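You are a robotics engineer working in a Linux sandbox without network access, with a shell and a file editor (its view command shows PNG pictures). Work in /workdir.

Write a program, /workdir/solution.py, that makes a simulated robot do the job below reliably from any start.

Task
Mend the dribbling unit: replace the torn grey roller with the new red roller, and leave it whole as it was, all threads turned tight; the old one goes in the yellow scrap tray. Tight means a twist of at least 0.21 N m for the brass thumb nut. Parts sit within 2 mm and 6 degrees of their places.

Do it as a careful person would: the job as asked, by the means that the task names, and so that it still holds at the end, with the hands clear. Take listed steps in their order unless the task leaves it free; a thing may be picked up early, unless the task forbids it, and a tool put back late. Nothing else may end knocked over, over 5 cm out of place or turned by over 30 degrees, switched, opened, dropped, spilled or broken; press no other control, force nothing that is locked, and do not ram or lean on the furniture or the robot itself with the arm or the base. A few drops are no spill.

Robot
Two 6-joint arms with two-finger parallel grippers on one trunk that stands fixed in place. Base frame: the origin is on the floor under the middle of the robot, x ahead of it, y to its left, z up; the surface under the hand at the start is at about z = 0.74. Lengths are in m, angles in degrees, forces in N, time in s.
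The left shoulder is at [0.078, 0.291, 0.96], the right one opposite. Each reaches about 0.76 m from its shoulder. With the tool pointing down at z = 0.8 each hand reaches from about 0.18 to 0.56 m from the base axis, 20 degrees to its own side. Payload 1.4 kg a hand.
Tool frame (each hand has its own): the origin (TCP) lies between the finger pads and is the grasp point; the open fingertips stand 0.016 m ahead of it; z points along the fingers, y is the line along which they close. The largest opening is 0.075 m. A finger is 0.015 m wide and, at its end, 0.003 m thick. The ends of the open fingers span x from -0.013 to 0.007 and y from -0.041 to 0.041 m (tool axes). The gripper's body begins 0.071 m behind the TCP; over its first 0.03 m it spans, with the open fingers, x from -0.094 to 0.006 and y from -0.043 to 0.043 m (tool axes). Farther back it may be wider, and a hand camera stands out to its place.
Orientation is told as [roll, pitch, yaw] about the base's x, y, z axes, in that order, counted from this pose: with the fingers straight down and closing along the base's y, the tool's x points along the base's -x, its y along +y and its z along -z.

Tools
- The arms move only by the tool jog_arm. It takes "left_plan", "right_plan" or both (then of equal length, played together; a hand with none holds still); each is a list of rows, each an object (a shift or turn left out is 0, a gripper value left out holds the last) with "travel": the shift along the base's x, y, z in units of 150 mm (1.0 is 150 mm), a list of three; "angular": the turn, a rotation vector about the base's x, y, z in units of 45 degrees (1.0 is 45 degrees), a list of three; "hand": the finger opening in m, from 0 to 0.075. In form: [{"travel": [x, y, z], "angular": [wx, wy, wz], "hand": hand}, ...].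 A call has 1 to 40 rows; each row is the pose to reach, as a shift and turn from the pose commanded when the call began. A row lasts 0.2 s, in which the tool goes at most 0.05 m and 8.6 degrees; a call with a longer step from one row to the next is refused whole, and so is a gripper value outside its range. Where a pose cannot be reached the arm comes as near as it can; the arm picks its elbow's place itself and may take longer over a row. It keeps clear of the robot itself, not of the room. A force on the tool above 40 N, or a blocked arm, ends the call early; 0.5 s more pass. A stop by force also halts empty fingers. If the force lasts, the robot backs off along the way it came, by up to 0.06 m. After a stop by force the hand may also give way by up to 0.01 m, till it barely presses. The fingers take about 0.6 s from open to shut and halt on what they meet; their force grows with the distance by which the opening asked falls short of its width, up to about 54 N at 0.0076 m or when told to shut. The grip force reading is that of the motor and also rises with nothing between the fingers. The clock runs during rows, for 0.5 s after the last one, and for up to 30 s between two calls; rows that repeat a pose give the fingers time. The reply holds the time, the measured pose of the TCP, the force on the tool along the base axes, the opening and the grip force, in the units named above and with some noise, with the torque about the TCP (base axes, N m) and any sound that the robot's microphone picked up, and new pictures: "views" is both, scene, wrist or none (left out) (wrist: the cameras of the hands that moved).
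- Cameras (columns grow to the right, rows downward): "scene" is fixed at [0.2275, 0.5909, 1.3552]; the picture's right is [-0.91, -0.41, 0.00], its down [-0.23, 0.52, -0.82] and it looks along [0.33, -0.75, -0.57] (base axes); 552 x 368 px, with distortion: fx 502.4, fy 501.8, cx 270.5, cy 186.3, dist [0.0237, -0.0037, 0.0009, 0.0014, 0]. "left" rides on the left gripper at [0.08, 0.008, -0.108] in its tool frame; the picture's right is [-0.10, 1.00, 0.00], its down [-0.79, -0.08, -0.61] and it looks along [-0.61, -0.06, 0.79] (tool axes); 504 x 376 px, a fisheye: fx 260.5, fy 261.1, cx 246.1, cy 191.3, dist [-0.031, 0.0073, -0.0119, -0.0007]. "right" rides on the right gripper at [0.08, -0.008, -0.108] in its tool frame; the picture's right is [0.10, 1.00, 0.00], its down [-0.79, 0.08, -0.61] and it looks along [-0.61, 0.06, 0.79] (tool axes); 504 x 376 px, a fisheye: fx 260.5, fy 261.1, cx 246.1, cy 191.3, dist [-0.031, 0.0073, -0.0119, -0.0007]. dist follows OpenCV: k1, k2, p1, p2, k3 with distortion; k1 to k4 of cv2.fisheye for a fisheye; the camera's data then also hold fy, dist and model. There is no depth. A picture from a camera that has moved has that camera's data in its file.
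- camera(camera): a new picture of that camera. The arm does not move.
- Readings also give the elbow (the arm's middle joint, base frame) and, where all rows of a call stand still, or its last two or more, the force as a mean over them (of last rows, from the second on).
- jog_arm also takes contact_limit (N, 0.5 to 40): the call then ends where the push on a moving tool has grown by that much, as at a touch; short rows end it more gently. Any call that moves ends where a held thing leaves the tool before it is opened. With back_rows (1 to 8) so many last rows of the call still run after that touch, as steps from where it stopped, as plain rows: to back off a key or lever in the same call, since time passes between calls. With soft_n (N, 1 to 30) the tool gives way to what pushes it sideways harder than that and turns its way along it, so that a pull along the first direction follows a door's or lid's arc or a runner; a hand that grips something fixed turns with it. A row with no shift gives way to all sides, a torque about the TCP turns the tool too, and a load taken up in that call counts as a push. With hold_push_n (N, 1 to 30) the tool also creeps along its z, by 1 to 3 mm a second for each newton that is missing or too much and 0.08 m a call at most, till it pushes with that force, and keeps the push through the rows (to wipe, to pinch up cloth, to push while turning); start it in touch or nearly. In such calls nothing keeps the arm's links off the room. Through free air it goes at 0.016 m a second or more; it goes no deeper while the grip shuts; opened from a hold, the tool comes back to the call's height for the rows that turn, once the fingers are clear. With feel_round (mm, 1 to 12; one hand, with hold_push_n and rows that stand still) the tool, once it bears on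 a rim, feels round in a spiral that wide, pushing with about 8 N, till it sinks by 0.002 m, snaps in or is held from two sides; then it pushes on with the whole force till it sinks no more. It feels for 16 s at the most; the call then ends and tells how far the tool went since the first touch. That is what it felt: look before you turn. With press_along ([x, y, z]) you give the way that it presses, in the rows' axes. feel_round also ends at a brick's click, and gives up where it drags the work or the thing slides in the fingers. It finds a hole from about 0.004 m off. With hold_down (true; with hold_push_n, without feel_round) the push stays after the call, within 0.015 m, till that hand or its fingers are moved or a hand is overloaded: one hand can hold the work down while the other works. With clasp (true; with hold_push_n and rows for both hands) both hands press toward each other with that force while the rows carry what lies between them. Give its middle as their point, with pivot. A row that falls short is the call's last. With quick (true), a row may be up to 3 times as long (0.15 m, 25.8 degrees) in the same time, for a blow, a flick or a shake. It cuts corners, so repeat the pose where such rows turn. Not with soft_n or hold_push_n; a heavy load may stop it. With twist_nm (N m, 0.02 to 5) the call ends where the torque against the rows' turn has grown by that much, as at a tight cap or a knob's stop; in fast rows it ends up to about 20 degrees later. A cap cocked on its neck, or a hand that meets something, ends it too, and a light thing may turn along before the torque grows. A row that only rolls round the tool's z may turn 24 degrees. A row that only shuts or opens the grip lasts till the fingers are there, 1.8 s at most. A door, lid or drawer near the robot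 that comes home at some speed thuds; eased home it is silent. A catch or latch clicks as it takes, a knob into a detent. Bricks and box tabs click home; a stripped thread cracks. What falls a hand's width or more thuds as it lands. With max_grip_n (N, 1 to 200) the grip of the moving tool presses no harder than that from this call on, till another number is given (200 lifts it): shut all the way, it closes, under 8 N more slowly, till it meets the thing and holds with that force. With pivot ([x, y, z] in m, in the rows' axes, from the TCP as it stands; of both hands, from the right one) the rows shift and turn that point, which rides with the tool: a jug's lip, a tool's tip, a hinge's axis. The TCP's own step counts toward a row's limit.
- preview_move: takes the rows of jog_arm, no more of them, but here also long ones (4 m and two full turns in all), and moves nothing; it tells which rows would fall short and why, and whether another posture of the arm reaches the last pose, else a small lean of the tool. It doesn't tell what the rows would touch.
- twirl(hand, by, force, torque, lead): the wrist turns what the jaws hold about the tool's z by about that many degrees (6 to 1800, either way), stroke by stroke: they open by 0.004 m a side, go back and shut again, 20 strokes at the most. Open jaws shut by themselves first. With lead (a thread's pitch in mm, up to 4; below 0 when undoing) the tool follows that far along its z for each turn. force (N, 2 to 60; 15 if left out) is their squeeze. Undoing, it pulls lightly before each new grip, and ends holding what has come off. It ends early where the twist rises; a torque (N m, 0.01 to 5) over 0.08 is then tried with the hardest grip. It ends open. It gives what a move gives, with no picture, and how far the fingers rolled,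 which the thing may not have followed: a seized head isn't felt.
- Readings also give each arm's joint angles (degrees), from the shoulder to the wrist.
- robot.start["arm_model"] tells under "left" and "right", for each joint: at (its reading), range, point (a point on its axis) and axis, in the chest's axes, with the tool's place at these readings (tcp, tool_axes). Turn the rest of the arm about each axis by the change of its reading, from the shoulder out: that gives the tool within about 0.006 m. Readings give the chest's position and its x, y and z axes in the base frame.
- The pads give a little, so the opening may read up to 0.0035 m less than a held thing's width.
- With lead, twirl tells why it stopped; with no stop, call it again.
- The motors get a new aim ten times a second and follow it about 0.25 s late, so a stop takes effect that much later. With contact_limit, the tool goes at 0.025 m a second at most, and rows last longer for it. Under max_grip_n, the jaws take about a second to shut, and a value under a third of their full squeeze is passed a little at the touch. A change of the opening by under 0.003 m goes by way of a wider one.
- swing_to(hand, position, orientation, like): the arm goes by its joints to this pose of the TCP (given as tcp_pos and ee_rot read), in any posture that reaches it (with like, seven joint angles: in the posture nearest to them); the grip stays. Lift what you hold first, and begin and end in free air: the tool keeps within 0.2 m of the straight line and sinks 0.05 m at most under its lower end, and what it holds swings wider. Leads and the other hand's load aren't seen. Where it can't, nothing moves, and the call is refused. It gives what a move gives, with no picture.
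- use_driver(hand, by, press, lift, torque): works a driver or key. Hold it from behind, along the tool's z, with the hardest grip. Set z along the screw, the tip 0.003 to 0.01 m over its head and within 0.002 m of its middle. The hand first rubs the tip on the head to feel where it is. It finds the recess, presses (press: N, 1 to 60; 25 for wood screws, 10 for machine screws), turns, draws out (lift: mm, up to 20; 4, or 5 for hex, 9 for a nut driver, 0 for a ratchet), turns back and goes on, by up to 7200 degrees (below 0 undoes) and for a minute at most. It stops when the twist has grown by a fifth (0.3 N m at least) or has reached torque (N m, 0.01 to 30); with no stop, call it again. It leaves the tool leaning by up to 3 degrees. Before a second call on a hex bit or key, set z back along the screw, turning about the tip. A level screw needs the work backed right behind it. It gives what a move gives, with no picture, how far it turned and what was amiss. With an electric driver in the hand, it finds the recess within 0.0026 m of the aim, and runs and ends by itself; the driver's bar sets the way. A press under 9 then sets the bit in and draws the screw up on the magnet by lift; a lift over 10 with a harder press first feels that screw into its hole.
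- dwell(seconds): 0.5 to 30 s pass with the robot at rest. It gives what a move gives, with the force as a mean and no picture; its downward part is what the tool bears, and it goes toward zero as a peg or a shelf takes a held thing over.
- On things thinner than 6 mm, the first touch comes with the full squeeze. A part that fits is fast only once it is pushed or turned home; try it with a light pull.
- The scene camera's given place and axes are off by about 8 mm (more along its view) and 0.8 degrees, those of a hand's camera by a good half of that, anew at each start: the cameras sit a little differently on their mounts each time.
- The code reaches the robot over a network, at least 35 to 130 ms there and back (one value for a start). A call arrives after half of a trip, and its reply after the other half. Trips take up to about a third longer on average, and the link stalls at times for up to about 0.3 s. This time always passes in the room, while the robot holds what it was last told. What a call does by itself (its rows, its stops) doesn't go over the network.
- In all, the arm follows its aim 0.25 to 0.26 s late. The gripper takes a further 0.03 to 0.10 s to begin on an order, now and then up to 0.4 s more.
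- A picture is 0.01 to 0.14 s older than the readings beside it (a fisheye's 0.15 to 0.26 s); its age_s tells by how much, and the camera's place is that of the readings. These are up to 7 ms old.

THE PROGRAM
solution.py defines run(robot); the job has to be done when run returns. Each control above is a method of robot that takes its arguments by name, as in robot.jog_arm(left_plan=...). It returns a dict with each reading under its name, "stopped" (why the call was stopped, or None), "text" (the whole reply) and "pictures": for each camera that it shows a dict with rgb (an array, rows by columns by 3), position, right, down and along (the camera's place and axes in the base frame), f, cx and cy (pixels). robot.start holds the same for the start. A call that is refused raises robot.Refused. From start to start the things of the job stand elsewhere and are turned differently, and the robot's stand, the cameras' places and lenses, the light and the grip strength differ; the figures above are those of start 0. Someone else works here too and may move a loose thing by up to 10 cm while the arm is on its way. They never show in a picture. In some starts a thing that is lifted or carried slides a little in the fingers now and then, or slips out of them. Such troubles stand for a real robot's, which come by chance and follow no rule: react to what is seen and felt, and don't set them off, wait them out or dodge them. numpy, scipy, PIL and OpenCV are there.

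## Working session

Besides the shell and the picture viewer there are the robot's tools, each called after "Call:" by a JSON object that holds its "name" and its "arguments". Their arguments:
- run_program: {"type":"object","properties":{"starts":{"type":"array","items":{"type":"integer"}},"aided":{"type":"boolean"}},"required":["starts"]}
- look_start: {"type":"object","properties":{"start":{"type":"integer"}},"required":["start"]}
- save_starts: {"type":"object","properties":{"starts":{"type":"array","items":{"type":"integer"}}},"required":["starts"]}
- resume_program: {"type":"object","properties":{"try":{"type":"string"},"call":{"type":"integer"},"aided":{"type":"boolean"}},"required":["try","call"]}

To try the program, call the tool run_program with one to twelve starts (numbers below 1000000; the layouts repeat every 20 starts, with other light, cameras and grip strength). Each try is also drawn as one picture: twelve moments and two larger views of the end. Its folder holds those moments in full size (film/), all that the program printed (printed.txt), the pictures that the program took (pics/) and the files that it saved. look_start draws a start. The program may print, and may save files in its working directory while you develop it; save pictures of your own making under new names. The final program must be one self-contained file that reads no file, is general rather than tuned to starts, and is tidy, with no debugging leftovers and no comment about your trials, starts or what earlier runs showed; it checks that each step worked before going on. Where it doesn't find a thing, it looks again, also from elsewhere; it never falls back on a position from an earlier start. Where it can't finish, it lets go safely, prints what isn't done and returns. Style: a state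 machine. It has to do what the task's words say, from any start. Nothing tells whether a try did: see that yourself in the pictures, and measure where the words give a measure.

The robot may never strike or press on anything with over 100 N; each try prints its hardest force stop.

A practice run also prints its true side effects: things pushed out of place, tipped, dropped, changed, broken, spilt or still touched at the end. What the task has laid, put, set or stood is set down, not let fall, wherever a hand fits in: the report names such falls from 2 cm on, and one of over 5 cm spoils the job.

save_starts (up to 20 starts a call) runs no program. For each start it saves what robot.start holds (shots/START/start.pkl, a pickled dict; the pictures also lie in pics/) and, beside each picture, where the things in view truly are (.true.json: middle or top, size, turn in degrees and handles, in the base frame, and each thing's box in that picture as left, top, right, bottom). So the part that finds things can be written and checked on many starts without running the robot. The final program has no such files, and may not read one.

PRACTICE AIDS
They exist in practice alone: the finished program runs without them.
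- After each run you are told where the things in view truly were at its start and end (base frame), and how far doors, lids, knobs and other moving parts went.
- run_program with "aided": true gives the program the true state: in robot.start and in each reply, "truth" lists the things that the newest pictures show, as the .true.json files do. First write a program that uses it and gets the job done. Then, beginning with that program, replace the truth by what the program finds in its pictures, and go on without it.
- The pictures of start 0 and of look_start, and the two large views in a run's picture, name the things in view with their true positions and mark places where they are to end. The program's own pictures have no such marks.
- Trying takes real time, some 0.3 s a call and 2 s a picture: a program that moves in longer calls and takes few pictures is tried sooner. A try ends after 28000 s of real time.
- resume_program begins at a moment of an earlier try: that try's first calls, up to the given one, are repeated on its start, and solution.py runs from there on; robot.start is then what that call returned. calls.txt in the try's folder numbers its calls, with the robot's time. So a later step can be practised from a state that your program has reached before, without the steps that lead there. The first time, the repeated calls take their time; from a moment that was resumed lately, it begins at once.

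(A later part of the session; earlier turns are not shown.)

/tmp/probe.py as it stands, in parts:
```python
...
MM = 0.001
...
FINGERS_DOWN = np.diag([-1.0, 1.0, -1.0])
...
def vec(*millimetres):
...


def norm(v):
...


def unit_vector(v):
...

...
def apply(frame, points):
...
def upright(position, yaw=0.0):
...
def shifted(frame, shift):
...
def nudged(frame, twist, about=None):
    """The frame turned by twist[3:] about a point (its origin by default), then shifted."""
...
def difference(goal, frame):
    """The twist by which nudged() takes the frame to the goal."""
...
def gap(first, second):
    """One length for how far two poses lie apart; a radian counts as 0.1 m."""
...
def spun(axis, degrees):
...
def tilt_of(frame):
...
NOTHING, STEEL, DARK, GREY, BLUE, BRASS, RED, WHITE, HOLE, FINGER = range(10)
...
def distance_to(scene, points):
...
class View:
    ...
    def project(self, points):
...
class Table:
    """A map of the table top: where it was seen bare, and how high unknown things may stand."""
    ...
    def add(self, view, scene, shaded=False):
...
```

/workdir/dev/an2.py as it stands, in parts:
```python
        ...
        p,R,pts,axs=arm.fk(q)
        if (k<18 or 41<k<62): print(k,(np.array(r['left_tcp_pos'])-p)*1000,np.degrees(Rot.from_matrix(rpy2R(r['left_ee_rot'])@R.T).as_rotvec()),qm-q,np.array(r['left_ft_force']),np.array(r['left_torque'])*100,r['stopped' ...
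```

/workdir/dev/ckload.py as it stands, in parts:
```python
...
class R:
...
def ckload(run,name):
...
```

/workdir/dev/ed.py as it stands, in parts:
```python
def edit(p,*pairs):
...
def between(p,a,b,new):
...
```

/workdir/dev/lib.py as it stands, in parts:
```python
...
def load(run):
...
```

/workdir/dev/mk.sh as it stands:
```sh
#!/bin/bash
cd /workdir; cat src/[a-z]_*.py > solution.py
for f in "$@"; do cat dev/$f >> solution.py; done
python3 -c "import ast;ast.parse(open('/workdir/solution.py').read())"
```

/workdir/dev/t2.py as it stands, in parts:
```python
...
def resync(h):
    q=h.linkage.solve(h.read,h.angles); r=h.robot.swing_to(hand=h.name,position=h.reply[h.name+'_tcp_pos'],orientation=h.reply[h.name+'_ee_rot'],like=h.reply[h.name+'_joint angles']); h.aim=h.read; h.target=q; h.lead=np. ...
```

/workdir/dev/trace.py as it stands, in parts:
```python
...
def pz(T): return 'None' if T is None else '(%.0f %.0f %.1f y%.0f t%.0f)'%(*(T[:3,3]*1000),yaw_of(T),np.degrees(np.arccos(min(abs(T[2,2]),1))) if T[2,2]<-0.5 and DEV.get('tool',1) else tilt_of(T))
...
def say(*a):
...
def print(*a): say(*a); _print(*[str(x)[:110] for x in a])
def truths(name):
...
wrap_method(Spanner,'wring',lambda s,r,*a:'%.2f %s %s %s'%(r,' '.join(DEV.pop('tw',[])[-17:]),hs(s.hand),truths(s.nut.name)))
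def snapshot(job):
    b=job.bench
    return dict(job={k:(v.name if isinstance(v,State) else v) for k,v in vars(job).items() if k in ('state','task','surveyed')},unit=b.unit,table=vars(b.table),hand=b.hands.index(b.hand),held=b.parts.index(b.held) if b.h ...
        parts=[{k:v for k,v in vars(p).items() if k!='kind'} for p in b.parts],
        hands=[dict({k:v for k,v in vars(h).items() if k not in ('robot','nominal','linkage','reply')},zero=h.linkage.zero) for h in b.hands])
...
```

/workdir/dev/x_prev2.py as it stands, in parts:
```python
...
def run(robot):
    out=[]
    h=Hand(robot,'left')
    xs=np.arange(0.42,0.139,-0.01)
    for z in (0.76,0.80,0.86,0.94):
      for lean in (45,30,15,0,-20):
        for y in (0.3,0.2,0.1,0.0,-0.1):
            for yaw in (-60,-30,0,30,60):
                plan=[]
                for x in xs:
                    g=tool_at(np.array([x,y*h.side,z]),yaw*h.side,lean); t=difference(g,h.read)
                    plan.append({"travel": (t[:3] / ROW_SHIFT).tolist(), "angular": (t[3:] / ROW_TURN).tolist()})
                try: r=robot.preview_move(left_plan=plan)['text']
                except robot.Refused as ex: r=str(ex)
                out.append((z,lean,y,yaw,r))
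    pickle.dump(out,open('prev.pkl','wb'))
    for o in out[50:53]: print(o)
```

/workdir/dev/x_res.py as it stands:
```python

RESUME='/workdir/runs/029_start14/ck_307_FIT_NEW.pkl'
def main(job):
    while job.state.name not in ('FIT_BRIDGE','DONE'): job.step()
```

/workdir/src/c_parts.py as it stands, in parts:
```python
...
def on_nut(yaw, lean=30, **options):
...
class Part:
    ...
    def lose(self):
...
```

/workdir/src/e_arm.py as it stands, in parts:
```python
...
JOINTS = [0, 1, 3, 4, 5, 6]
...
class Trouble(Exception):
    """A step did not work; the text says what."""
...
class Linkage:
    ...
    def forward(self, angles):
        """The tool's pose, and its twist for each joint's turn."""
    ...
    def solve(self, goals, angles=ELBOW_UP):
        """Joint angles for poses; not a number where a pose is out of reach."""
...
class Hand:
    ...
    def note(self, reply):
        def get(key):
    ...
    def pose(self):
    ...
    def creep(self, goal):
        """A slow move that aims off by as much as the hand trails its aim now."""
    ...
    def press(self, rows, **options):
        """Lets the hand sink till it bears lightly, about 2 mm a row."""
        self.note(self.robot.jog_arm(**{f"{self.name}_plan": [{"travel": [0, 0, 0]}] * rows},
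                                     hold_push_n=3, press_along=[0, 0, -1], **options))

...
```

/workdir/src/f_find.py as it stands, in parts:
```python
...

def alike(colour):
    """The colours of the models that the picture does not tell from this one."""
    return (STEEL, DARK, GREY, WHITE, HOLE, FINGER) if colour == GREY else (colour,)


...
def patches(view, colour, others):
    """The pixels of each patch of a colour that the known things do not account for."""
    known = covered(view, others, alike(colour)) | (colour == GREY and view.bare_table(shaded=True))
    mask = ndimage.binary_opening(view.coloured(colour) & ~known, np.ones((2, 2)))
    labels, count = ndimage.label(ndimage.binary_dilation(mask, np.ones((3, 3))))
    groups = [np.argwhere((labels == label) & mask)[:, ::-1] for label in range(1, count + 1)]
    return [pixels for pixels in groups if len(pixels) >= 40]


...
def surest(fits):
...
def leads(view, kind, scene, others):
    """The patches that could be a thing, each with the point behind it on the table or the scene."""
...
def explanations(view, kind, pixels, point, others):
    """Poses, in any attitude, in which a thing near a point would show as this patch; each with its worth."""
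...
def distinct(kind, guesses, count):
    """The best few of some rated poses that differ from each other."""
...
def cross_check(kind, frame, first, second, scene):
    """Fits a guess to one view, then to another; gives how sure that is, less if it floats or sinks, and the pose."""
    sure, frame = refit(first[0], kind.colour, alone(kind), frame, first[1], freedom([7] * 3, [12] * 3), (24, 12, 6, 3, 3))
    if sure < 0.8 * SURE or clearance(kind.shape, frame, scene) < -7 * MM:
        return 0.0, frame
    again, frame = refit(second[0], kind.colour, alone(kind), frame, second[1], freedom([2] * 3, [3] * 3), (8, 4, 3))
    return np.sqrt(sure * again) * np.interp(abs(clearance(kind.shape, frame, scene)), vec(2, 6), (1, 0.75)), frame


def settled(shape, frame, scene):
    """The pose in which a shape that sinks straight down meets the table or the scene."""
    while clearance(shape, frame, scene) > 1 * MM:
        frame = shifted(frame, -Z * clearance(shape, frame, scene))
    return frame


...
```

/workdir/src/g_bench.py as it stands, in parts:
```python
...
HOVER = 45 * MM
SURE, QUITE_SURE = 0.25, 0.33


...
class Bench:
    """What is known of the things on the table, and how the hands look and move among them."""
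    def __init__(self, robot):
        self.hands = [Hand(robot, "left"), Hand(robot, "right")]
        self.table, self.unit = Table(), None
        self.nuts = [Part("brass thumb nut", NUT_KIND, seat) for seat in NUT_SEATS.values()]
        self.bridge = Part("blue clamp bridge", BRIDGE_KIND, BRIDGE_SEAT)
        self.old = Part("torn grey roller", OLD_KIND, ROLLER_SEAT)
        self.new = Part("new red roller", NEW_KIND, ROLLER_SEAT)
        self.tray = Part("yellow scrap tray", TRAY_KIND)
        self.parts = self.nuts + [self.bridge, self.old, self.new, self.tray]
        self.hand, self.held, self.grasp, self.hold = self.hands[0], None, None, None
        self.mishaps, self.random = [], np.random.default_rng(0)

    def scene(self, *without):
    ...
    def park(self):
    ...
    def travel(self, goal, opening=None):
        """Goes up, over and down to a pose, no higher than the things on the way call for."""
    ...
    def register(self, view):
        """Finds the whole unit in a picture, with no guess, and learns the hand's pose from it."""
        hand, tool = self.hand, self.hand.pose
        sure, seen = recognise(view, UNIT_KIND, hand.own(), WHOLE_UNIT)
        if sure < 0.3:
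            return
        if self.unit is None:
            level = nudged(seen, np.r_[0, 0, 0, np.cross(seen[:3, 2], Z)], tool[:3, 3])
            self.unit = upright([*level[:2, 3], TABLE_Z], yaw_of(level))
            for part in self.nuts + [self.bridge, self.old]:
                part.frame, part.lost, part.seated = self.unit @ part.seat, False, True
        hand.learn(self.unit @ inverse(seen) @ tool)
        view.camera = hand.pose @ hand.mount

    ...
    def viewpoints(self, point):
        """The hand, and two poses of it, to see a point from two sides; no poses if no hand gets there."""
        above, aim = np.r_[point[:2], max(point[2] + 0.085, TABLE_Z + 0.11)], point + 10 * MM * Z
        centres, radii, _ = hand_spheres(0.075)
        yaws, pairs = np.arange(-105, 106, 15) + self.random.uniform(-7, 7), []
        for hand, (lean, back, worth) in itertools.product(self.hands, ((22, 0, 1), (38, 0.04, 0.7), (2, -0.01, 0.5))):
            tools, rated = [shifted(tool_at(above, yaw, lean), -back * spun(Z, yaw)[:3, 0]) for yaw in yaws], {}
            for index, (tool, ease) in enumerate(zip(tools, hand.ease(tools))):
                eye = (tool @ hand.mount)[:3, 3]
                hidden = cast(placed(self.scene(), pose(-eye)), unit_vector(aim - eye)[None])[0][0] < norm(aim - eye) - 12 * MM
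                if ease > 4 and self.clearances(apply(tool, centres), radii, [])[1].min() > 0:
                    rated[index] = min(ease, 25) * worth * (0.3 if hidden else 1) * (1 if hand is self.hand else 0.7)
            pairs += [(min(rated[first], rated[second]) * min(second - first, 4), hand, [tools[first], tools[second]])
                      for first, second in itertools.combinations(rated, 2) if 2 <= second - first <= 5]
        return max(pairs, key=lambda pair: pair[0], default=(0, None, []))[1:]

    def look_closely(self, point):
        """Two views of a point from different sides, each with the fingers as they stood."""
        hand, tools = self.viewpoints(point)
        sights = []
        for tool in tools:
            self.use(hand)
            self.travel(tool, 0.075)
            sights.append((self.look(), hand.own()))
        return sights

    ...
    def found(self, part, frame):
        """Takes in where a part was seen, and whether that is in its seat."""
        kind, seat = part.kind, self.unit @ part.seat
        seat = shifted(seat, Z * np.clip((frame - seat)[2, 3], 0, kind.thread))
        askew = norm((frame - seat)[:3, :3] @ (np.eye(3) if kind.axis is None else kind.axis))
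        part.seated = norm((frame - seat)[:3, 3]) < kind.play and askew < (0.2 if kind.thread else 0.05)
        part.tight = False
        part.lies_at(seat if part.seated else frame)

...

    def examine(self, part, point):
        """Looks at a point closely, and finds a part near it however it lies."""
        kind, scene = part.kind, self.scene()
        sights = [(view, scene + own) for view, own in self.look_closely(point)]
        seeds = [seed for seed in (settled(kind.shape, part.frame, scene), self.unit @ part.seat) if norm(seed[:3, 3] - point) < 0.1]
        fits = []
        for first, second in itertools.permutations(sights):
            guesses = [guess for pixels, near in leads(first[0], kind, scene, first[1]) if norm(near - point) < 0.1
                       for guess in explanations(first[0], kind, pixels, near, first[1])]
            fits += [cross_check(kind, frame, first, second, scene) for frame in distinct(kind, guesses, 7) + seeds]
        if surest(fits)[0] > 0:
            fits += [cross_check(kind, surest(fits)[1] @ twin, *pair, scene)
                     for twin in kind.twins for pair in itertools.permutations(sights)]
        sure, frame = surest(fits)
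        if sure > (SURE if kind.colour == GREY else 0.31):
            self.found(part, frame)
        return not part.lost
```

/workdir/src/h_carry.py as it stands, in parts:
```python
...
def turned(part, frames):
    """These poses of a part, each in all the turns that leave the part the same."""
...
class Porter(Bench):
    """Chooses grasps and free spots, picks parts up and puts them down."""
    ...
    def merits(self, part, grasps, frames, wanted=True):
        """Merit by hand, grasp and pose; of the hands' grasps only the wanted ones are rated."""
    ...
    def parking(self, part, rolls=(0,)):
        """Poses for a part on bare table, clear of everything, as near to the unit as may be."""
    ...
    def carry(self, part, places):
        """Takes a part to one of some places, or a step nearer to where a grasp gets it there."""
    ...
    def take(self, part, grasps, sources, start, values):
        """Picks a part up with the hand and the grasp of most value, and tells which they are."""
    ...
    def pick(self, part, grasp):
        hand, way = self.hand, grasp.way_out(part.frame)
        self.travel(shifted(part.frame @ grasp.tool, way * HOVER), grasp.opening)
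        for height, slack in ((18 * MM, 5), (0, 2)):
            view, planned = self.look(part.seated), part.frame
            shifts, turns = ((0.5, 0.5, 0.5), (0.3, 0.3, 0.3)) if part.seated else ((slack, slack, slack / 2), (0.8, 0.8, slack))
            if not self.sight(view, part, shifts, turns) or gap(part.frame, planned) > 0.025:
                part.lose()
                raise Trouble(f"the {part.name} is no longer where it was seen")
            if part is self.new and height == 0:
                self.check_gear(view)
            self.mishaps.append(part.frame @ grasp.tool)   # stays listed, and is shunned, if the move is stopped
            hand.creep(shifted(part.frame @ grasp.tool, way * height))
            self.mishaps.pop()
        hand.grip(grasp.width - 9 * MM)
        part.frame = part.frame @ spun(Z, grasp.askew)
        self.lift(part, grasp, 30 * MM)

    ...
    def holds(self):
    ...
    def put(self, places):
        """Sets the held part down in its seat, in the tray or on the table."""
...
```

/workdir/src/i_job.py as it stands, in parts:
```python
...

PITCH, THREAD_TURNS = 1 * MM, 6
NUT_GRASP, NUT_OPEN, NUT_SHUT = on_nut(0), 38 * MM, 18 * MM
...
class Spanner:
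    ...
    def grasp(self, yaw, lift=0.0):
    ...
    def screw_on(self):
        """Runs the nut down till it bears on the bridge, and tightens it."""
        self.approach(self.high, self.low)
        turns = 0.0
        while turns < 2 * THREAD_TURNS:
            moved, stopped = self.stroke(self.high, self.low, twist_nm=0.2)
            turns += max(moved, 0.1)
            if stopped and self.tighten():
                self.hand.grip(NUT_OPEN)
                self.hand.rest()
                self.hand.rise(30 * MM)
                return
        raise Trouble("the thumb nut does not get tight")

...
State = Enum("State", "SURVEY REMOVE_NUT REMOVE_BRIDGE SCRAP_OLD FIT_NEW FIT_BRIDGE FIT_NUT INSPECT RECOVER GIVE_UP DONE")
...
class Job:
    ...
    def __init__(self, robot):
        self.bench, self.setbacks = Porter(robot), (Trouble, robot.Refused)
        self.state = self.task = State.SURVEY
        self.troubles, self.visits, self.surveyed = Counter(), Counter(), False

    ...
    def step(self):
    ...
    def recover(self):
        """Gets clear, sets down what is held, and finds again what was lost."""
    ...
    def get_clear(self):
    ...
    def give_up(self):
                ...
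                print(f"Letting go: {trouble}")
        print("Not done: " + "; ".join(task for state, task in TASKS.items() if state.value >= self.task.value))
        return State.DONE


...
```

View /workdir/runs/039_start419/film.png

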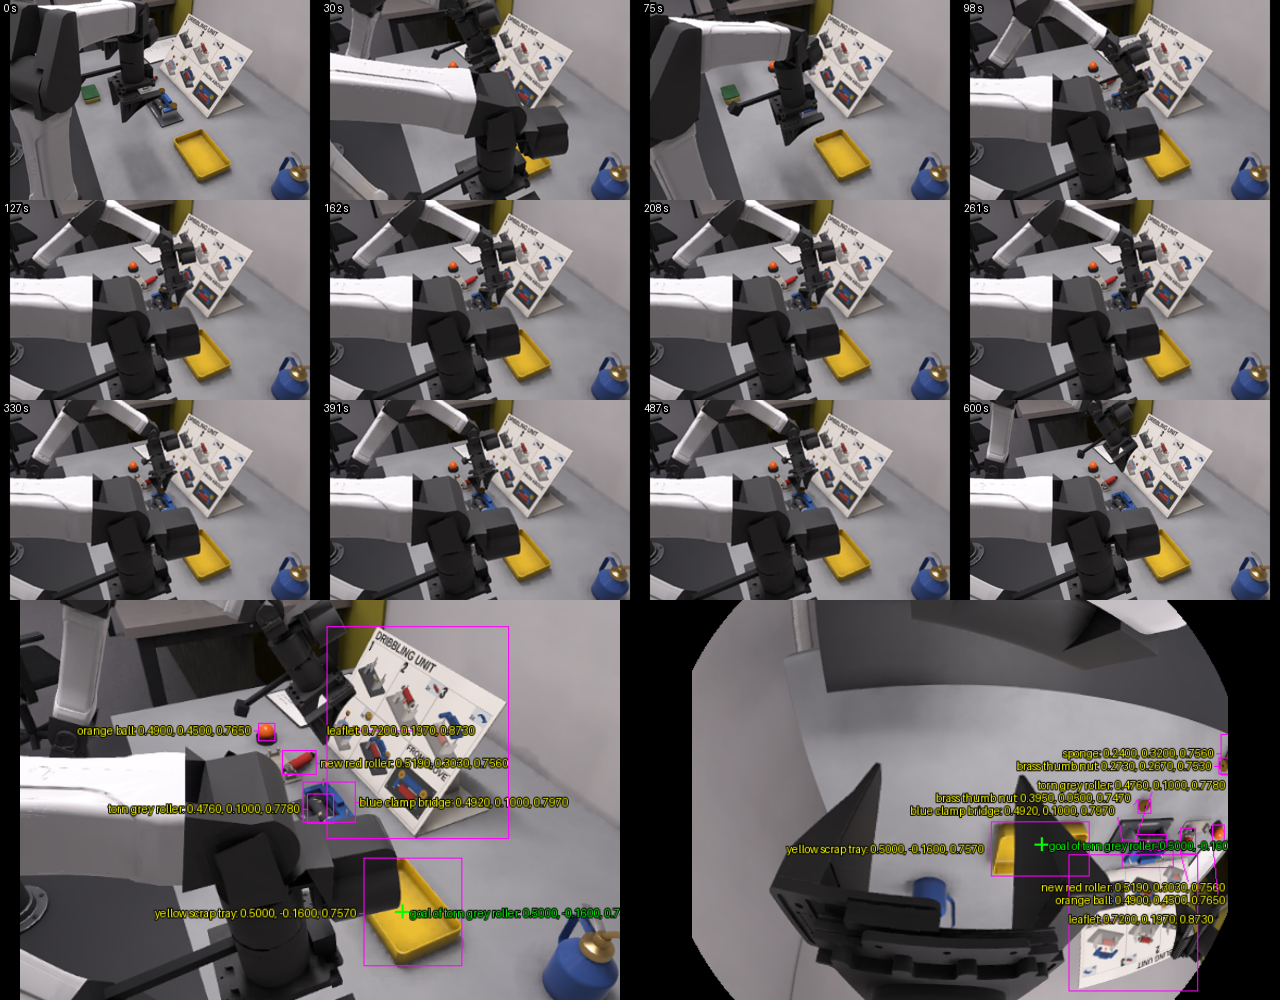

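```bash
cd /workdir/dev; export OMP_NUM_THREADS=1 OPENBLAS_NUM_THREADS=1; cat > /tmp/a.py <<'E'
import sys; sys.path.insert(0,'/workdir/dev')
from lib import *
D=load('039_start419')
ims=[];ms=[]
for l in D['log']:
    if l['call'] in (207,219,222,225):
        v=l['view']; p=v.project(np.array([0.278,0.262,0.753])).astype(int); x0,y0=np.clip(p-50,0,[404,276])
        im=(255*np.clip(v.rgb[:,:,::-1]/255.,0,1)**0.7).astype(np.uint8)
        ims.append(cv2.resize(im[y0:y0+100,x0:x0+100],None,fx=3,fy=3,interpolation=cv2.INTER_CUBIC))
        ms.append(cv2.resize(np.dstack([(v.tint[BRASS]*255).astype(np.uint8)]*3)[y0:y0+100,x0:x0+100],None,fx=3,fy=3))
cv2.imwrite('/workdir/v/a.png',np.vstack([np.hstack(ims),np.hstack(ms)]))
E
python3 /tmp/a.py; awk -F'|' '$1+0==225' ../runs/039_start419/trace.txt | grep refit | sort -k4 -r | head -6
```

```text
 225|     refit c5 0.36 m0.51 (272 257 753.6 y103 t89) [1.2 -0.1 -0.5 -1.4 -0.3 0.1]
 225|     refit c5 0.36 m0.51 (272 257 753.3 y103 t88) [0.3 0.4 0.8 -1.8 -0.4 -0.1]
 225|     refit c5 0.31 m0.44 (276 237 752.5 y103 t90) [-0.4 1.0 0.8 0.7 0.2 -1.0]
 225|     refit c5 0.27 m0.46 (277 236 751.6 y104 t91) [-4.8 4.0 1.8 28.5 6.8 3.5]
 225|     refit c5 0.24 m0.42 (271 256 753.4 y103 t89) [-0.9 -0.2 0.2 0.8 0.2 -0.2]
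 225|     refit c5 0.23 m0.42 (271 257 754.2 y102 t90) [-1.0 0.8 1.7 0.3 0.1 -0.4]
```

View /workdir/v/a.png

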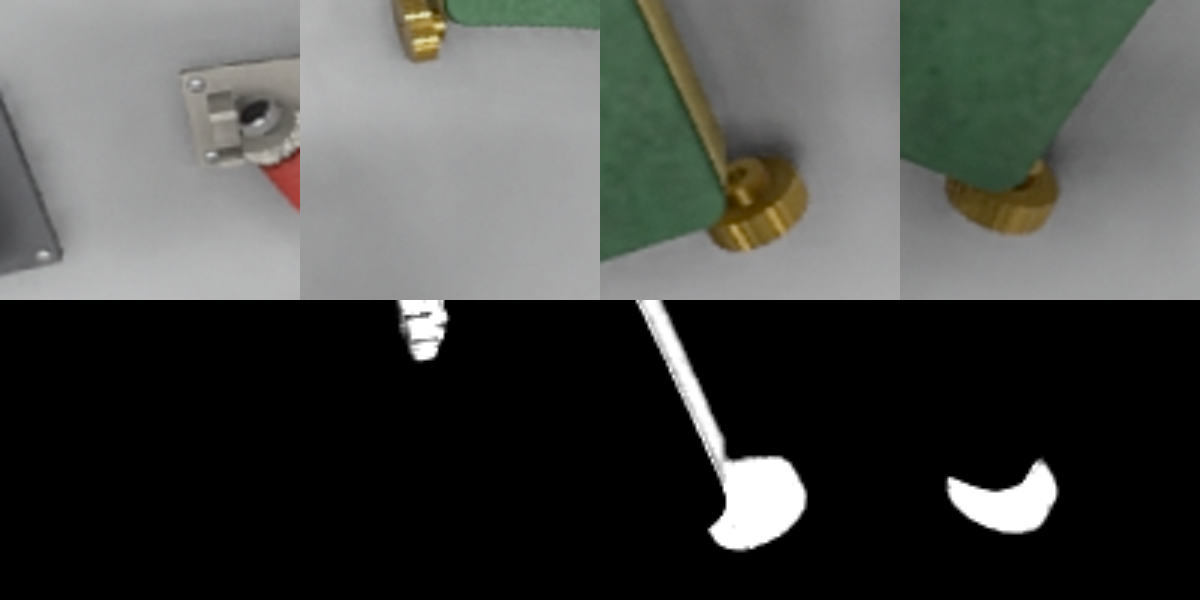

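```bash
cd /workdir; cp -r src src_old7; python3 - <<'E'
import sys; sys.path.insert(0,'/workdir/dev')
from ed import *
edit('src/g_bench.py',
("        self.mishaps, self.random = [], np.random.default_rng(0)\n",
 "        # Poses of the tool in which a grasp or a close look came to nothing; they are shunned from then on.\n"
 "        self.mishaps, self.vain_looks, self.random = [], [], np.random.default_rng(0)\n"),
("SURE, QUITE_SURE = 0.25, 0.33\n","DOUBTFUL, SURE, QUITE_SURE = 0.2, 0.25, 0.32\n"),
("""                    rated[index] = min(ease, 25) * worth * (0.3 if hidden else 1) * (1 if hand is self.hand else 0.7)
""","""                    faults = hidden + sum(gap(tool, other) < 0.04 for other in self.vain_looks)
                    rated[index] = min(ease, 25) * worth * 0.3 ** faults * (1 if hand is self.hand else 0.7)
"""),
("""        sights = []
        for tool in tools:
""","""        sights = []
        self.vain_looks += tools
        for tool in tools:
"""),
("""        kind, seat = part.kind, self.unit @ part.seat
        seat = shifted(""","""        kind, seat, self.vain_looks = part.kind, self.unit @ part.seat, []
        seat = shifted("""))
between('src/g_bench.py','    def examine(self',None,'''    def examine(self, part, point):
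        """Looks at a point closely, while in doubt from other sides too, and finds a part near it however it lies."""
        kind, scene = part.kind, self.scene()
        seeds = [seed for seed in (settled(kind.shape, part.frame, scene), self.unit @ part.seat) if norm(seed[:3, 3] - point) < 0.1]
        for _ in range(3):
            sure, frame = identify(kind, point, seeds, [(view, scene + own) for view, own in self.look_closely(point)], scene)
            if sure > (SURE if kind.colour == GREY else QUITE_SURE):
                self.found(part, frame)
            if sure < DOUBTFUL or not part.lost:
                break
            seeds, point = seeds + [frame], apply(frame, kind.shape.middle) - 10 * MM * Z
        return not part.lost
''')
edit('src/f_find.py',
('''def settled(shape, frame, scene):
''','''def identify(kind, point, seeds, sights, scene):
    """The surest pose of a thing near a point, from what two views suggest and from some seeds."""
    fits, pairs = [], list(itertools.permutations(sights, 2))
    for first, second in pairs:
        guesses = [guess for pixels, near in leads(first[0], kind, scene, first[1]) if norm(near - point) < 0.1
                   for guess in explanations(first[0], kind, pixels, near, first[1])]
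        fits += [cross_check(kind, frame, first, second, scene) for frame in distinct(kind, guesses, 7) + seeds]
    if surest(fits)[0] > 0:
        fits += [cross_check(kind, surest(fits)[1] @ twin, *pair, scene) for twin in kind.twins for pair in pairs]
    return surest(fits)


def settled(shape, frame, scene):
'''),
("    if sure < 0.8 * SURE or","    if sure < DOUBTFUL or"))
edit('src/g_bench.py',("DOUBTFUL, SURE, QUITE_SURE = 0.2, 0.25, 0.32\n",""))
edit('src/f_find.py',("def alike(colour):\n","# How well a model has to lie on the picture, on a scale to 1.\nDOUBTFUL, SURE, QUITE_SURE = 0.2, 0.25, 0.32\n\n\ndef alike(colour):\n"))
edit('src/h_carry.py',
("""        self.travel(shifted(part.frame @ grasp.tool, way * HOVER), grasp.opening)
""","""        self.mishaps.append(part.frame @ grasp.tool)
        self.travel(shifted(part.frame @ grasp.tool, way * HOVER), grasp.opening)
"""),
("""            self.mishaps.append(part.frame @ grasp.tool)   # stays listed, and is shunned, if the move is stopped
            hand.creep(shifted(part.frame @ grasp.tool, way * height))
            self.mishaps.pop()
""","""            hand.creep(shifted(part.frame @ grasp.tool, way * height))
        self.mishaps.pop()
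"""))
edit('src/i_job.py',
("        self.bench, self.setbacks = Porter(robot), (Trouble, robot.Refused)\n",
 "        # A picture or a pose that makes no sense ends in one of the last two errors.\n"
 "        self.bench, self.setbacks = Porter(robot), (Trouble, robot.Refused, ValueError, cv2.error)\n"))
edit('dev/trace.py',("def snapshot(job):","_identify=identify\ndef identify(*a):\n    s,T=_identify(*a); say('  identify %.2f'%s,pz(T)); return s,T\ndef snapshot(job):"))
E
ls runs/039_start419/; cat dev/chaos.py; echo "RESUME='/workdir/runs/039_start419/ck_194_RECOVER.pkl'" > dev/x_res.py; dev/mk.sh trace.py x_res.py
```

```text
calls.txt
ck_029_REMOVE_NUT.pkl
ck_118_REMOVE_NUT.pkl
ck_194_RECOVER.pkl
film
film.png
log.pkl
pics
printed.txt
solution.py
trace.txt

CH={'n':0,'armed':None,'done':set(),'rng':None}
CHANCE=globals().get('CHANCE',{'brass':0.2,'blue':0.5,'torn':0.5,'new':0.5}); MOST=globals().get('MOST',3)
_lift0=Porter.lift
def lift(self,part,grasp,h):
    _lift0(self,part,grasp,h)
    if CH['rng'] is None: CH['rng']=np.random.default_rng(int(self.hand.robot.start['pictures']['scene']['rgb'].astype(int).sum())+globals().get('SALT',0))
    key=(id(part),DEV['job'].task); rng=CH['rng']; CH['armed']=None
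    if key not in CH['done'] and CH['n']<MOST and rng.random()<CHANCE[part.name.split()[0]]:
        CH['armed']=rng.choice([0,rng.random(),rng.random(),1]); CH['n']+=1
    CH['done'].add(key)
Porter.lift=lift
_play0=Hand.play
def play(self,rows,opening=None,**o):
    b=DEV['job'].bench
    if CH['armed'] is not None and b.held and len(rows)>4:
        share,CH['armed']=CH['armed'],None; k=int(share*len(rows))
        if k: _play0(self,rows[:k],opening,**o)
        _play0(self,[self.target]*2,b.grasp.width+0.008); self.look()
        say('######## DROP %.2f'%share,b.held.name,pz(self.pose@b.hold),truths(b.held.name)); raise Stopped('dropped')
    return _play0(self,rows,opening,**o)
Hand.play=play
```

Call:
{"name": "resume_program", "arguments": {"try": "039_start419", "call": 194, "aided": true}}

```text
start 419: the program ran to its end; ended at 1381 s after 425 calls; force stops 0; side effects: none; picture: runs/040_start419/film.png
truly, at the start (base frame, m): new red roller middle [0.519, 0.303, 0.756], turned -154.0 degrees; blue clamp bridge middle [0.491, 0.1, 0.797], turned -90.0 degrees; brass thumb nut middle [0.507, 0.152, 0.803], turned -90.0 degrees; brass thumb nut middle [0.507, 0.048, 0.803], turned -90.0 degrees; torn grey roller middle [0.476, 0.1, 0.778], turned -90.0 degrees; yellow scrap tray top [0.5, -0.16, 0.744], turned -90.0 degrees; sponge middle [0.24, 0.32, 0.756]; yellow scrap tray middle [0.5, -0.16, 0.757], turned -90.0 degrees; orange ball middle [0.49, 0.45, 0.765], turned -90.0 degrees; leaflet middle [0.72, 0.197, 0.873], turned -89.0 degrees
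truly, at the end (base frame, m): new red roller middle [0.476, 0.1, 0.778], turned -90.0 degrees; blue clamp bridge middle [0.491, 0.1, 0.797], turned -90.0 degrees; brass thumb nut middle [0.507, 0.152, 0.803], turned 30.0 degrees; brass thumb nut middle [0.507, 0.048, 0.803], turned 5.0 degrees; torn grey roller middle [0.497, -0.146, 0.757], turned -90.0 degrees; yellow scrap tray top [0.5, -0.16, 0.744], turned -90.0 degrees; sponge middle [0.24, 0.32, 0.756]; orange ball middle [0.49, 0.45, 0.765], turned -90.0 degrees; yellow scrap tray middle [0.5, -0.16, 0.757], turned -90.0 degrees
Trying to fit the new roller: stopped in row 11 (left hand): the held thing left the tool; the commanded pose 
The new roller is in, both thumb nuts are tight and the torn roller lies in the tray.
```

```bash
cd /workdir; grep -E "====>|identify|examine|Trying|lift|release" runs/040_start419/trace.txt | cut -c1-170 | head -32
```

```text
 195| ==========> RECOVER 2s
 210|   release [400 183 747] y99 t0 [396  50 747] y118 t0 | [492 100 797] y-90 t0 | [476 100 778] y-90 t0 | [519 303 756] y-154 t8 4s
 216| ==========> REMOVE_BRIDGE 42s
 227|   lift blue clamp bridge w51 s0.0 [491  99 827] y-90 t1 5s
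 239|   release [400 183 747] y99 t0 [396  50 747] y118 t0 | [325  94 751] y-125 t0 | [476 100 778] y-90 t0 | [519 303 756] y-154 t8 5s
 239| ==========> SCRAP_OLD 83s
 251|   lift torn grey roller w25 s0.0 [474  98 805] y-90 t1 5s
 263|   release [400 183 747] y99 t0 [396  50 747] y118 t0 | [325  94 751] y-125 t0 | [ 497 -146  757] y-90 t8 | [519 303 756] y-154 t8 5s
 263| ==========> FIT_NEW 133s
 275|   lift new red roller w25 s0.0 [518 302 781] y-154 t8 5s
 277| Trying to fit the new roller: stopped in row 11 (left hand): the held thing left the tool; the commanded pose is now the measured one
 277| ==========> RECOVER 162s
 287|   identify 0.59 (451 338 754.9 y-54 t6)
 287|   examine True [453.0 354.6 740.0] (451 338 754.9 y-54 t5) [456 340 757] y-149 t170 31s
 287| ==========> FIT_NEW 197s
 298|   lift new red roller w25 s0.0 [457 341 780] y-153 t167 4s
 310|   release [400 183 747] y99 t0 [396  50 747] y118 t0 | [325  94 751] y-125 t0 | [ 497 -146  757] y-90 t8 | [364 307 753] y-95 t179 4s
 310| ==========> FIT_NEW 244s
 321|   lift new red roller w25 s0.0 [364 307 783] y-95 t180 4s
 349|   release [400 183 747] y99 t0 [396  50 747] y118 t0 | [325  94 751] y-125 t0 | [ 497 -146  757] y-90 t8 | [476 100 778] y-90 t180 5s
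 349| ==========> FIT_BRIDGE 307s
 360|   lift blue clamp bridge w51 s0.0 [325  94 781] y-125 t1 5s
 383|   release [400 183 747] y99 t0 [396  50 747] y118 t0 | [491 100 797] y-90 t0 | [ 497 -146  757] y-90 t8 | [476 100 778] y-90 t180 5s
 383| ==========> FIT_NUT 365s
 394|   lift brass thumb nut w28 s0.0 [400 183 747] y99 t0 [394  52 776] y119 t1 5s
 422|   release [400 183 747] y99 t0 [507  48 809] y34 t0 | [491 100 797] y-90 t0 | [ 497 -146  757] y-90 t8 | [476 100 778] y-90 t180 4s
 422| ==========> FIT_NUT 428s
 501| ==========> FIT_NUT 579s
 512|   lift brass thumb nut w28 s0.0 [399 183 777] y99 t0 [507  48 803] y4 t0 4s
 527|   release [507 152 809] y105 t0 [507  48 803] y4 t0 | [491 100 797] y-90 t0 | [ 497 -146  757] y-90 t8 | [476 100 778] y-90 t180 4s
 527| ==========> FIT_NUT 619s
 605| ==========> INSPECT 766s
```

```bash
cd /workdir/dev; export OMP_NUM_THREADS=1 OPENBLAS_NUM_THREADS=1; cat > fuzz.py <<'E'
import lib,time,traceback,os
from ckload import *
G=vars(lib); cv2.setNumThreads(1)
class Refused(Exception): pass
class Mock:
    Refused=R.Refused
    def __init__(s,b): s.b=b; s.open={h.name:h.opening for h in b.hands}; s.aim={h.name:h.aim for h in b.hands}; s.ang={h.name:h.angles for h in b.hands}
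    def reply(s,stopped=None):
        r={'stopped':stopped}
        for h in s.b.hands:
            a=h.nominal.solve(s.aim[h.name],s.ang[h.name])
            if np.isnan(a).any(): r[h.name+' hand']='short'; a=s.ang[h.name]
            s.ang[h.name]=a; T=h.nominal.forward(a)[0]; j=np.zeros(7); j[JOINTS]=np.degrees(a)
            r.update({h.name+'_tcp_pos':T[:3,3].tolist(),h.name+'_ee_rot':Rotation.from_matrix(T[:3,:3]@FINGERS_DOWN).as_euler('xyz',degrees=True).tolist(),h.name+'_joint angles':j.tolist(),
              h.name+'_ft_force':[0,0,0],h.name+'_torque':[0,0,rng.choice([0.1,0.3,0.5,0.5])],h.name+'_opening':s.open[h.name]})
        return r
    def jog_arm(s,**k):
        name='left' if 'left_plan' in k else 'right'; plan=k[name+'_plan']; assert 1<=len(plan)<=40,len(plan)
        last=np.zeros(6); lim=3 if k.get('quick') else 1
        for row in plan:
            t=np.r_[np.array(row['travel'])*0.15,np.array(row.get('angular',[0,0,0]))*np.pi/4]; assert np.isfinite(t).all(); assert 0<=row.get('hand',0)<=0.075,row
            d=difference(nudged(np.eye(4),t),nudged(np.eye(4),last))
            if norm(d[:3])>0.05*lim or norm(d[3:])>np.radians(8.6*lim): STAT['refused']+=1; raise R.Refused('too long')
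            last=t
        stop='stop' if rng.random()<(0.3 if 'twist_nm' in k else P/3) else None
        h=s.b.hand
        for row in plan[:rng.integers(1,len(plan)+1)] if stop else plan:
            T=nudged(s.aim[name],np.r_[np.array(row['travel'])*0.15,np.array(row.get('angular',[0,0,0]))*np.pi/4]); a=h.nominal.solve(T,s.ang[name]) if h.name==name else s.ang[name]
            if not np.isnan(a).any(): s.ang[name]=a
        if 'hold_push_n' in k and rng.random()>3*P and s.b.held: T=shifted(T,-Z*min(0.002*len(plan),0.021))
        s.aim[name]=T
        if 'hand' in row:
            o=row['hand']; s.open[name]=o+0.008 if o<s.open[name]-0.003 and rng.random()>P and sys._getframe(2).f_code.co_name=='grip' else o
        if s.b.held and rng.random()<P: s.open[name]=0.005
        return s.reply(stop)
    def dwell(s,seconds): return s.reply()
    def swing_to(s,hand,position,orientation,like):
        s.aim[hand]=pose(position,Rotation.from_euler('xyz',orientation,degrees=True).as_matrix()@FINGERS_DOWN); return s.reply()
class V:
    def __init__(s,c): s.camera=c
    def visible(s,p,o): return np.ones(len(p))
def look(s,needs=False):
    if needs and rng.random()<P/3: raise Trouble('no unit')
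    return V(s.hand.pose@s.hand.mount)
Bench.look=look; Table.add=lambda *a,**k:None
def rpoint(): return np.array([rng.uniform(0.1,0.9),rng.uniform(-0.7,0.7),0.74]) if rng.random()<0.4 else np.array([rng.normal(0.46,0.08),rng.normal(0.05,0.12),0.74])
G['refit']=lambda v,c,p,f,o,b,r:(0.1 if rng.random()<P else 0.21 if rng.random()<P else 0.55 if r[0]!=7 or sys._getframe(1).f_code.co_name!='<genexpr>' else 0.5-0.0001*next(CNT),nudged(f,rng.normal(size=6)*[3e-4,3e-4,3e-4,3e-3,3e-3,3e-3]))
CNT=itertools.count()
def leads(v,k,s,o):
    if sys._getframe(1).f_code.co_name in('identify','<listcomp>') and 'point' in sys._getframe(1).f_locals and 'seeds' in sys._getframe(1).f_locals: return [(None,sys._getframe(1).f_locals['point'])] if rng.random()<0.7 else []
    return [(None,rpoint()) for _ in range(rng.integers(0,3))]
G['leads']=leads
G['explanations']=lambda v,k,px,pt,o:[(0.5,settled(k.shape,shifted(k.tumbles[rng.integers(len(k.tumbles))] if rng.random()<0.5 else spun(Z,rng.uniform(0,360)),pt+0.15*Z),o[:-1]))]
G['recognise']=lambda v,k,o,p=None:(0.5,upright(rpoint(),rng.uniform(0,360))) if rng.random()<0.5 else (0,None)
G['THREAD_TURNS']=1
said=[]; G['print']=lambda *a:said.append(a[0])
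STAT=Counter(); cks=[c for c in sorted(glob.glob('/workdir/runs/03[789]_*/ck_*.pkl'))]
t0=time.time(); seed=int(sys.argv[1])
while time.time()-t0<float(sys.argv[2]):
    seed+=1; rng=np.random.default_rng(seed); P=rng.choice([0.02,0.05,0.15]); c=cks[rng.integers(len(cks))]
    job,b=ckload(*c.split('/')[-2:]); m=Mock(b); job.setbacks=(Trouble,R.Refused); said.clear()
    for h in b.hands: h.robot=m; h.note(m.reply())
    try:
        for _ in range(12):
            if job.state is State.DONE: break
            job.step()
        else:
            job.state=State.GIVE_UP; job.step()
    except Exception: print('SEED',seed,c,traceback.format_exc()[-700:],flush=True); STAT['crash']+=1
    STAT['runs']+=1
    for x in said: STAT[''.join(ch for ch in x.split(': ')[-1][:60] if not ch.isdigit()).split('[')[0].replace('brass thumb nut','P').replace('blue clamp bridge','P').replace('torn grey roller','P').replace('new red roller','P') if not x.startswith('Not done') else 'Not done']+=1
print(dict(STAT))
E
(timeout 570 python3 fuzz.py 0 420 > /tmp/h1.txt 2>&1 & timeout 570 python3 fuzz.py 1000 420 > /tmp/h2.txt 2>&1; wait); head -c 3500 /tmp/h1.txt; head -c 3500 /tmp/h2.txt
```

```text
{'runs': 21, 'the P is no longer where it was seen': 20, 'the fingers do not hold the P': 21, 'stop': 31, 'Not done': 16, 'the P does not show between the fingers': 2, 'the P is not where it was put': 1, 'no unit': 6, 'the P is not where it was left': 3, 'the fingers missed the thumb nut': 1, 'The new roller is in, both thumb nuts are tight and the torn': 5, 'the thumb nut does not get tight': 1, 'no hand can take the P as it lies': 3, 'there is no free spot for the P': 2, 'the P does not go down into its place': 1}
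```

```bash
cd /workdir/dev; export OMP_NUM_THREADS=1 OPENBLAS_NUM_THREADS=1; sed -i 's/^    job,b=ckload/    import faulthandler; faulthandler.dump_traceback_later(200); t1=time.time()\n    job,b=ckload/; s/^    STAT\[.runs.\]+=1/    STAT["runs"]+=1\n    if time.time()-t1>100: print("slow",seed,int(time.time()-t1),said[-3:],flush=True)/' fuzz.py; (timeout 2400 python3 fuzz.py 100 1800 > /tmp/h1.txt 2>&1 & timeout 2400 python3 fuzz.py 1000 1800 > /tmp/h2.txt 2>&1; wait); head -c 3500 /tmp/h1.txt; head -c 3500 /tmp/h2.txt
```

```text
Still running in the background as job /tmp/bash_jobs.1000/1c08f1383090 (pid 9792).
```

```bash
ls /tmp/bash_jobs.1000/1c08f1383090; head -c 3000 /tmp/h1.txt; echo ------; head -c 3000 /tmp/h2.txt; ps aux | grep fuzz | head
```

```text
pid
rc
stderr
stdout
waiter
slow 123 136 ['Trying to screw the thumb nuts on tight: the brass thumb nut is not where it was put', 'Trying to screw the thumb nuts on tight: no hand can take the brass thumb nut as it lies', 'Not done: screw the thumb nuts on tight; look the unit over']
Timeout (0:03:20)!
Thread 0x00007ff96416b780 (most recent call first):
  File "/workdir/src/b_model.py", line 119 in distance
  File "/workdir/src/b_model.py", line 149 in distance_to
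  File "/workdir/src/g_bench.py", line 45 in clearances
  File "/workdir/src/h_carry.py", line 36 in room_for
  File "/workdir/src/h_carry.py", line 25 in merit
  File "/workdir/src/h_carry.py", line 50 in merits
  File "/workdir/src/h_carry.py", line 102 in rescue
  File "/workdir/src/h_carry.py", line 91 in carry
  File "/workdir/src/i_job.py", line 216 in fit
  File "/workdir/src/i_job.py", line 228 in fit_nut
  File "/workdir/src/i_job.py", line 168 in step
  File "/workdir/dev/fuzz.py", line 67 in <module>
slow 133 273 ['Trying to screw the thumb nuts on tight: the fingers do not hold the brass thumb nut', 'Trying to screw the thumb nuts on tight: stop', 'Not done: screw the thumb nuts on tight; look the unit over']
slow 143 106 ['Trying to take the bridge off: no hand can take the blue clamp bridge as it lies', 'Trying to take the bridge off: no hand can take the blue clamp bridge as it lies', 'Not done: take the bridge off; put the torn roller in the tray; fit the new roller; put the bridge back; screw the thumb nuts on tight; look the unit over']
{'runs': 66, 'the fingers do not hold the P': 65, 'The new roller is in, both thumb nuts are tight and the torn': 17, 'the new roller lies the other way round': 6, 'the P is not where it was put': 11, 'stop': 79, 'Not done': 49, 'the fingers missed the thumb nut': 15, 'no unit': 15, 'the P is no longer where it was seen': 42, 'the P does not show between the fingers': 5, 'the thumb nut does not get tight': 6, 'the P is not where it was left': 7, 'no hand can take the P as it lies': 18, 'the tray is no longer where it was seen': 2, 'the P does not go down into its place': 5}
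------
slow 1034 166 ['Trying to screw the thumb nuts on tight: the fingers do not hold the brass thumb nut', 'Trying to screw the thumb nuts on tight: the fingers do not hold the brass thumb nut', 'Not done: screw the thumb nuts on tight; look the unit over']
slow 1035 112 ['Trying to put the bridge back: there is no free spot for the blue clamp bridge', 'Letting go: there is no free spot for the blue clamp bridge', 'Not done: put the bridge back; screw the thumb nuts on tight; look the unit over']
slow 1074 158 ['Trying to take the bridge off: the fingers do not hold the blue clamp bridge', 'Trying to put the torn roller in the tray: stop', 'Not done: put the torn roller in the tray; fit the new roller; put the bridge back; screw the thumb nuts on tight; look the unit over']
{'runs': 74, 'the P is no longer where it was seen': 80, 'the fingers do not hold the P': 67, 'stop': 121, 'Not done': 57, 'the P does not show between the fingers': 3, 'the P is not where it was put': 7, 'no unit': 14, 'the P is not where it was left': 8, 'the fingers missed the thumb nut': 10, 'The new roller is in, both thumb nuts are tight and the torn': 18, 'the thumb nut does not get tight': 6, 'no hand can take the P as it lies': 5, 'there is no free spot for the P': 9, 'the P does not go down into its place': 2, 'the new roller lies the other way round': 4, 'the tray is no longer where it was seen': 1}
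agent    10334  0.0  0.0   4320  2680 ?        S    08:59   0:00 grep fuzz
```

```bash
cd /workdir; python3 - <<'E'
import pickle
D=pickle.load(open('/workdir/runs/036_start119/log.pkl','rb'))
seen=set()
for l in [dict(truth=D['start']['truth'])]+D['log']:
    for t in l['truth'] or []:
        if t['name'] not in seen and 'centre' in t: seen.add(t['name']); print({k:v for k,v in t.items() if k not in('box','boxes')})
E
cat dev/x_askew.py | head -30
```

```text
{'name': 'new red roller', 'centre': [0.519, 0.303, 0.756], 'size': [0.108, 0.026, 0.026], 'yaw': -154.0, 'tilt': 8, 'foot_top_z': [0.737, 0.774]}
{'name': 'blue clamp bridge', 'centre': [0.491, 0.1, 0.797], 'size': [0.12, 0.056, 0.022], 'yaw': -90.0, 'tilt': 0, 'foot_top_z': [0.786, 0.808]}
{'name': 'brass thumb nut', 'centre': [0.507, 0.152, 0.803], 'size': [0.028, 0.027, 0.014], 'yaw': -90.0, 'tilt': 0, 'foot_top_z': [0.796, 0.81]}
{'name': 'torn grey roller', 'centre': [0.476, 0.1, 0.778], 'size': [0.108, 0.026, 0.026], 'yaw': -90.0, 'tilt': 0, 'foot_top_z': [0.765, 0.791]}
{'name': 'sponge', 'centre': [0.24, 0.32, 0.756], 'corners': [[0.27, 0.365, 0.743], [0.21, 0.365, 0.743], [0.21, 0.275, 0.757], [0.27, 0.275, 0.743]], 'top_z': 0.772}
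{'name': 'yellow scrap tray', 'centre': [0.5, -0.16, 0.757], 'size': [0.17, 0.12, 0.035], 'yaw': -90.0, 'tilt': 0, 'foot_top_z': [0.74, 0.775]}
{'name': 'orange ball', 'centre': [0.49, 0.45, 0.765], 'size': [0.043, 0.043, 0.043], 'yaw': -90.0, 'tilt': 0, 'foot_top_z': [0.744, 0.787]}
{'name': 'leaflet', 'centre': [0.72, 0.197, 0.873], 'size': [0.42, 0.193, 0.265], 'yaw': -89.0, 'tilt': 0, 'foot_top_z': [0.74, 1.005]}
{'name': 'oil can', 'centre': [0.64, -0.4, 0.833], 'size': [0.186, 0.078, 0.186], 'yaw': 60.0, 'tilt': 0, 'foot_top_z': [0.74, 0.926], 'handles': [[0.686, -0.321, 0.8]]}
{'name': 'clipboard', 'centre': [0.74, 0.59, 0.749], 'size': [0.228, 0.32, 0.018], 'yaw': -85.0, 'tilt': 0, 'foot_top_z': [0.74, 0.758]}

def main(job):
    b=job.bench; job.step(); part=b.new; kind=part.kind
    for k in range(4):
        part.kind=replace(kind,rescues=[g for g in kind.rescues if abs(g.askew)==(50,35)[k%2]])
        try: b.rescue(part)
        except Trouble as t:
            say('TROUBLE',t,truths(part.name)); job.troubles[job.task]=1
            try: job.recover()
            except Trouble as t: say('TROUBLE2',t)
```

```bash
cd /workdir; cat > dev/x_obst.py <<'E'

def place_at(b,part,places):
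    grasps,sources=part.kind.rescues,turned(part,[part.frame])
    start=b.merits(part,grasps,sources); taking=start.max(axis=2)
    values=np.minimum(taking,b.merits(part,grasps,turned(part,places),np.isfinite(taking)).max(axis=2))
    if not np.isfinite(values.max()): return False
    b.take(part,grasps,sources,start,values)
    b.confirm=lambda v,p:p; b.sight=lambda *a:True
    try: b.put(places)
    finally: del b.confirm,b.sight
    return True
def main(job):
    b=job.bench; job.step(); job.step()
    T={t['name']:t for t in b.hand.robot.start['truth'] if 'centre' in t}
    rng=np.random.default_rng(int(b.hand.robot.start['pictures']['scene']['rgb'].astype(int).sum()))
    nut=[n for n in b.nuts if not n.seated][0]
    # obstacles in the unit's frame: centre, half sizes
    OB=dict(sponge=((-250,220),(30,45)),tray=((10,-260),(60,85)),ball=((0,350),(17,17)),plate=((0,0),(48,85)))
    plan=[(nut,'sponge',90),(nut,'tray',90),(b.new,'sponge',0),(nut,'sponge',0),(nut,'ball',90),(b.new,'tray',0),(nut,'plate',90),(nut,'tray',0),(b.new,'ball',0),(b.new,'plate',0)]
    plan=[plan[i] for i in rng.permutation(len(plan))[:globals().get('COUNT',6)]]
    for part,name,roll in plan:
        (cx,cy),(hx,hy)=OB[name]; done=False
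        for attempt in range(5):
            side={'sponge':[(1,0),(0,-1),(1,-1)],'tray':[(0,1),(-1,0),(-1,1)],'ball':[(0,-1),(-1,0),(1,-1)],'plate':[(1,0),(-1,0),(0,1),(0,-1)]}[name]; side=np.array(side[rng.integers(len(side))])
            at=np.where(side!=0,side,rng.uniform(-0.8,0.8,2))*[hx,hy]; n=unit_vector(np.r_[side,0.]); yaw=rng.uniform(0,360)
            att=spun(Z,yaw)@spun(Y,roll); P=apply(att,part.kind.shape.points); near=P[np.argmin(P@n)]
            place=b.unit@shifted(att,vec(cx+at[0],cy+at[1],0)+n*4*MM-near*[1,1,0]-Z*P[:,2].min())
            if distance_to(b.scene(part),apply(place,part.kind.shape.points)).min()<1*MM: continue
            try: done=place_at(b,part,[place])
            except Trouble as t:
                say('#### SETUP TROUBLE',t); done=b.held is None or not b.holds()
                if not done: job.recover()
            if done: break
        if not done: say('#### SKIP',part.name,name); continue
        b.get_clear=None; job.get_clear(); b.travel(shifted(b.unit@on_nut(0).tool,Z*0.11),0.075)
        say('######## SCENARIO',part.name,name,roll,side,pz(place),truths(part.name))
        part.frame=b.unit@pose(vec(17,-52,75)); part.lose(); ok=False
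        for k in range(6):
            try:
                if k==0 or trouble: job.troubles[job.task]=1; trouble=False; job.recover()
                was=part.frame; b.carry(part,b.parking(part))
                if tilt_of(part.frame)<25 or part is b.new: ok=True; break
            except Trouble as t: say('#### TROUBLE',t); trouble=True
        say('######## RESULT',ok,k,truths(part.name))
        if not ok: break
    job.get_clear(); b.park()
E
sed -i 's/b.get_clear=None; //' dev/x_obst.py; dev/mk.sh trace.py x_obst.py
```

```text
(no output)
```

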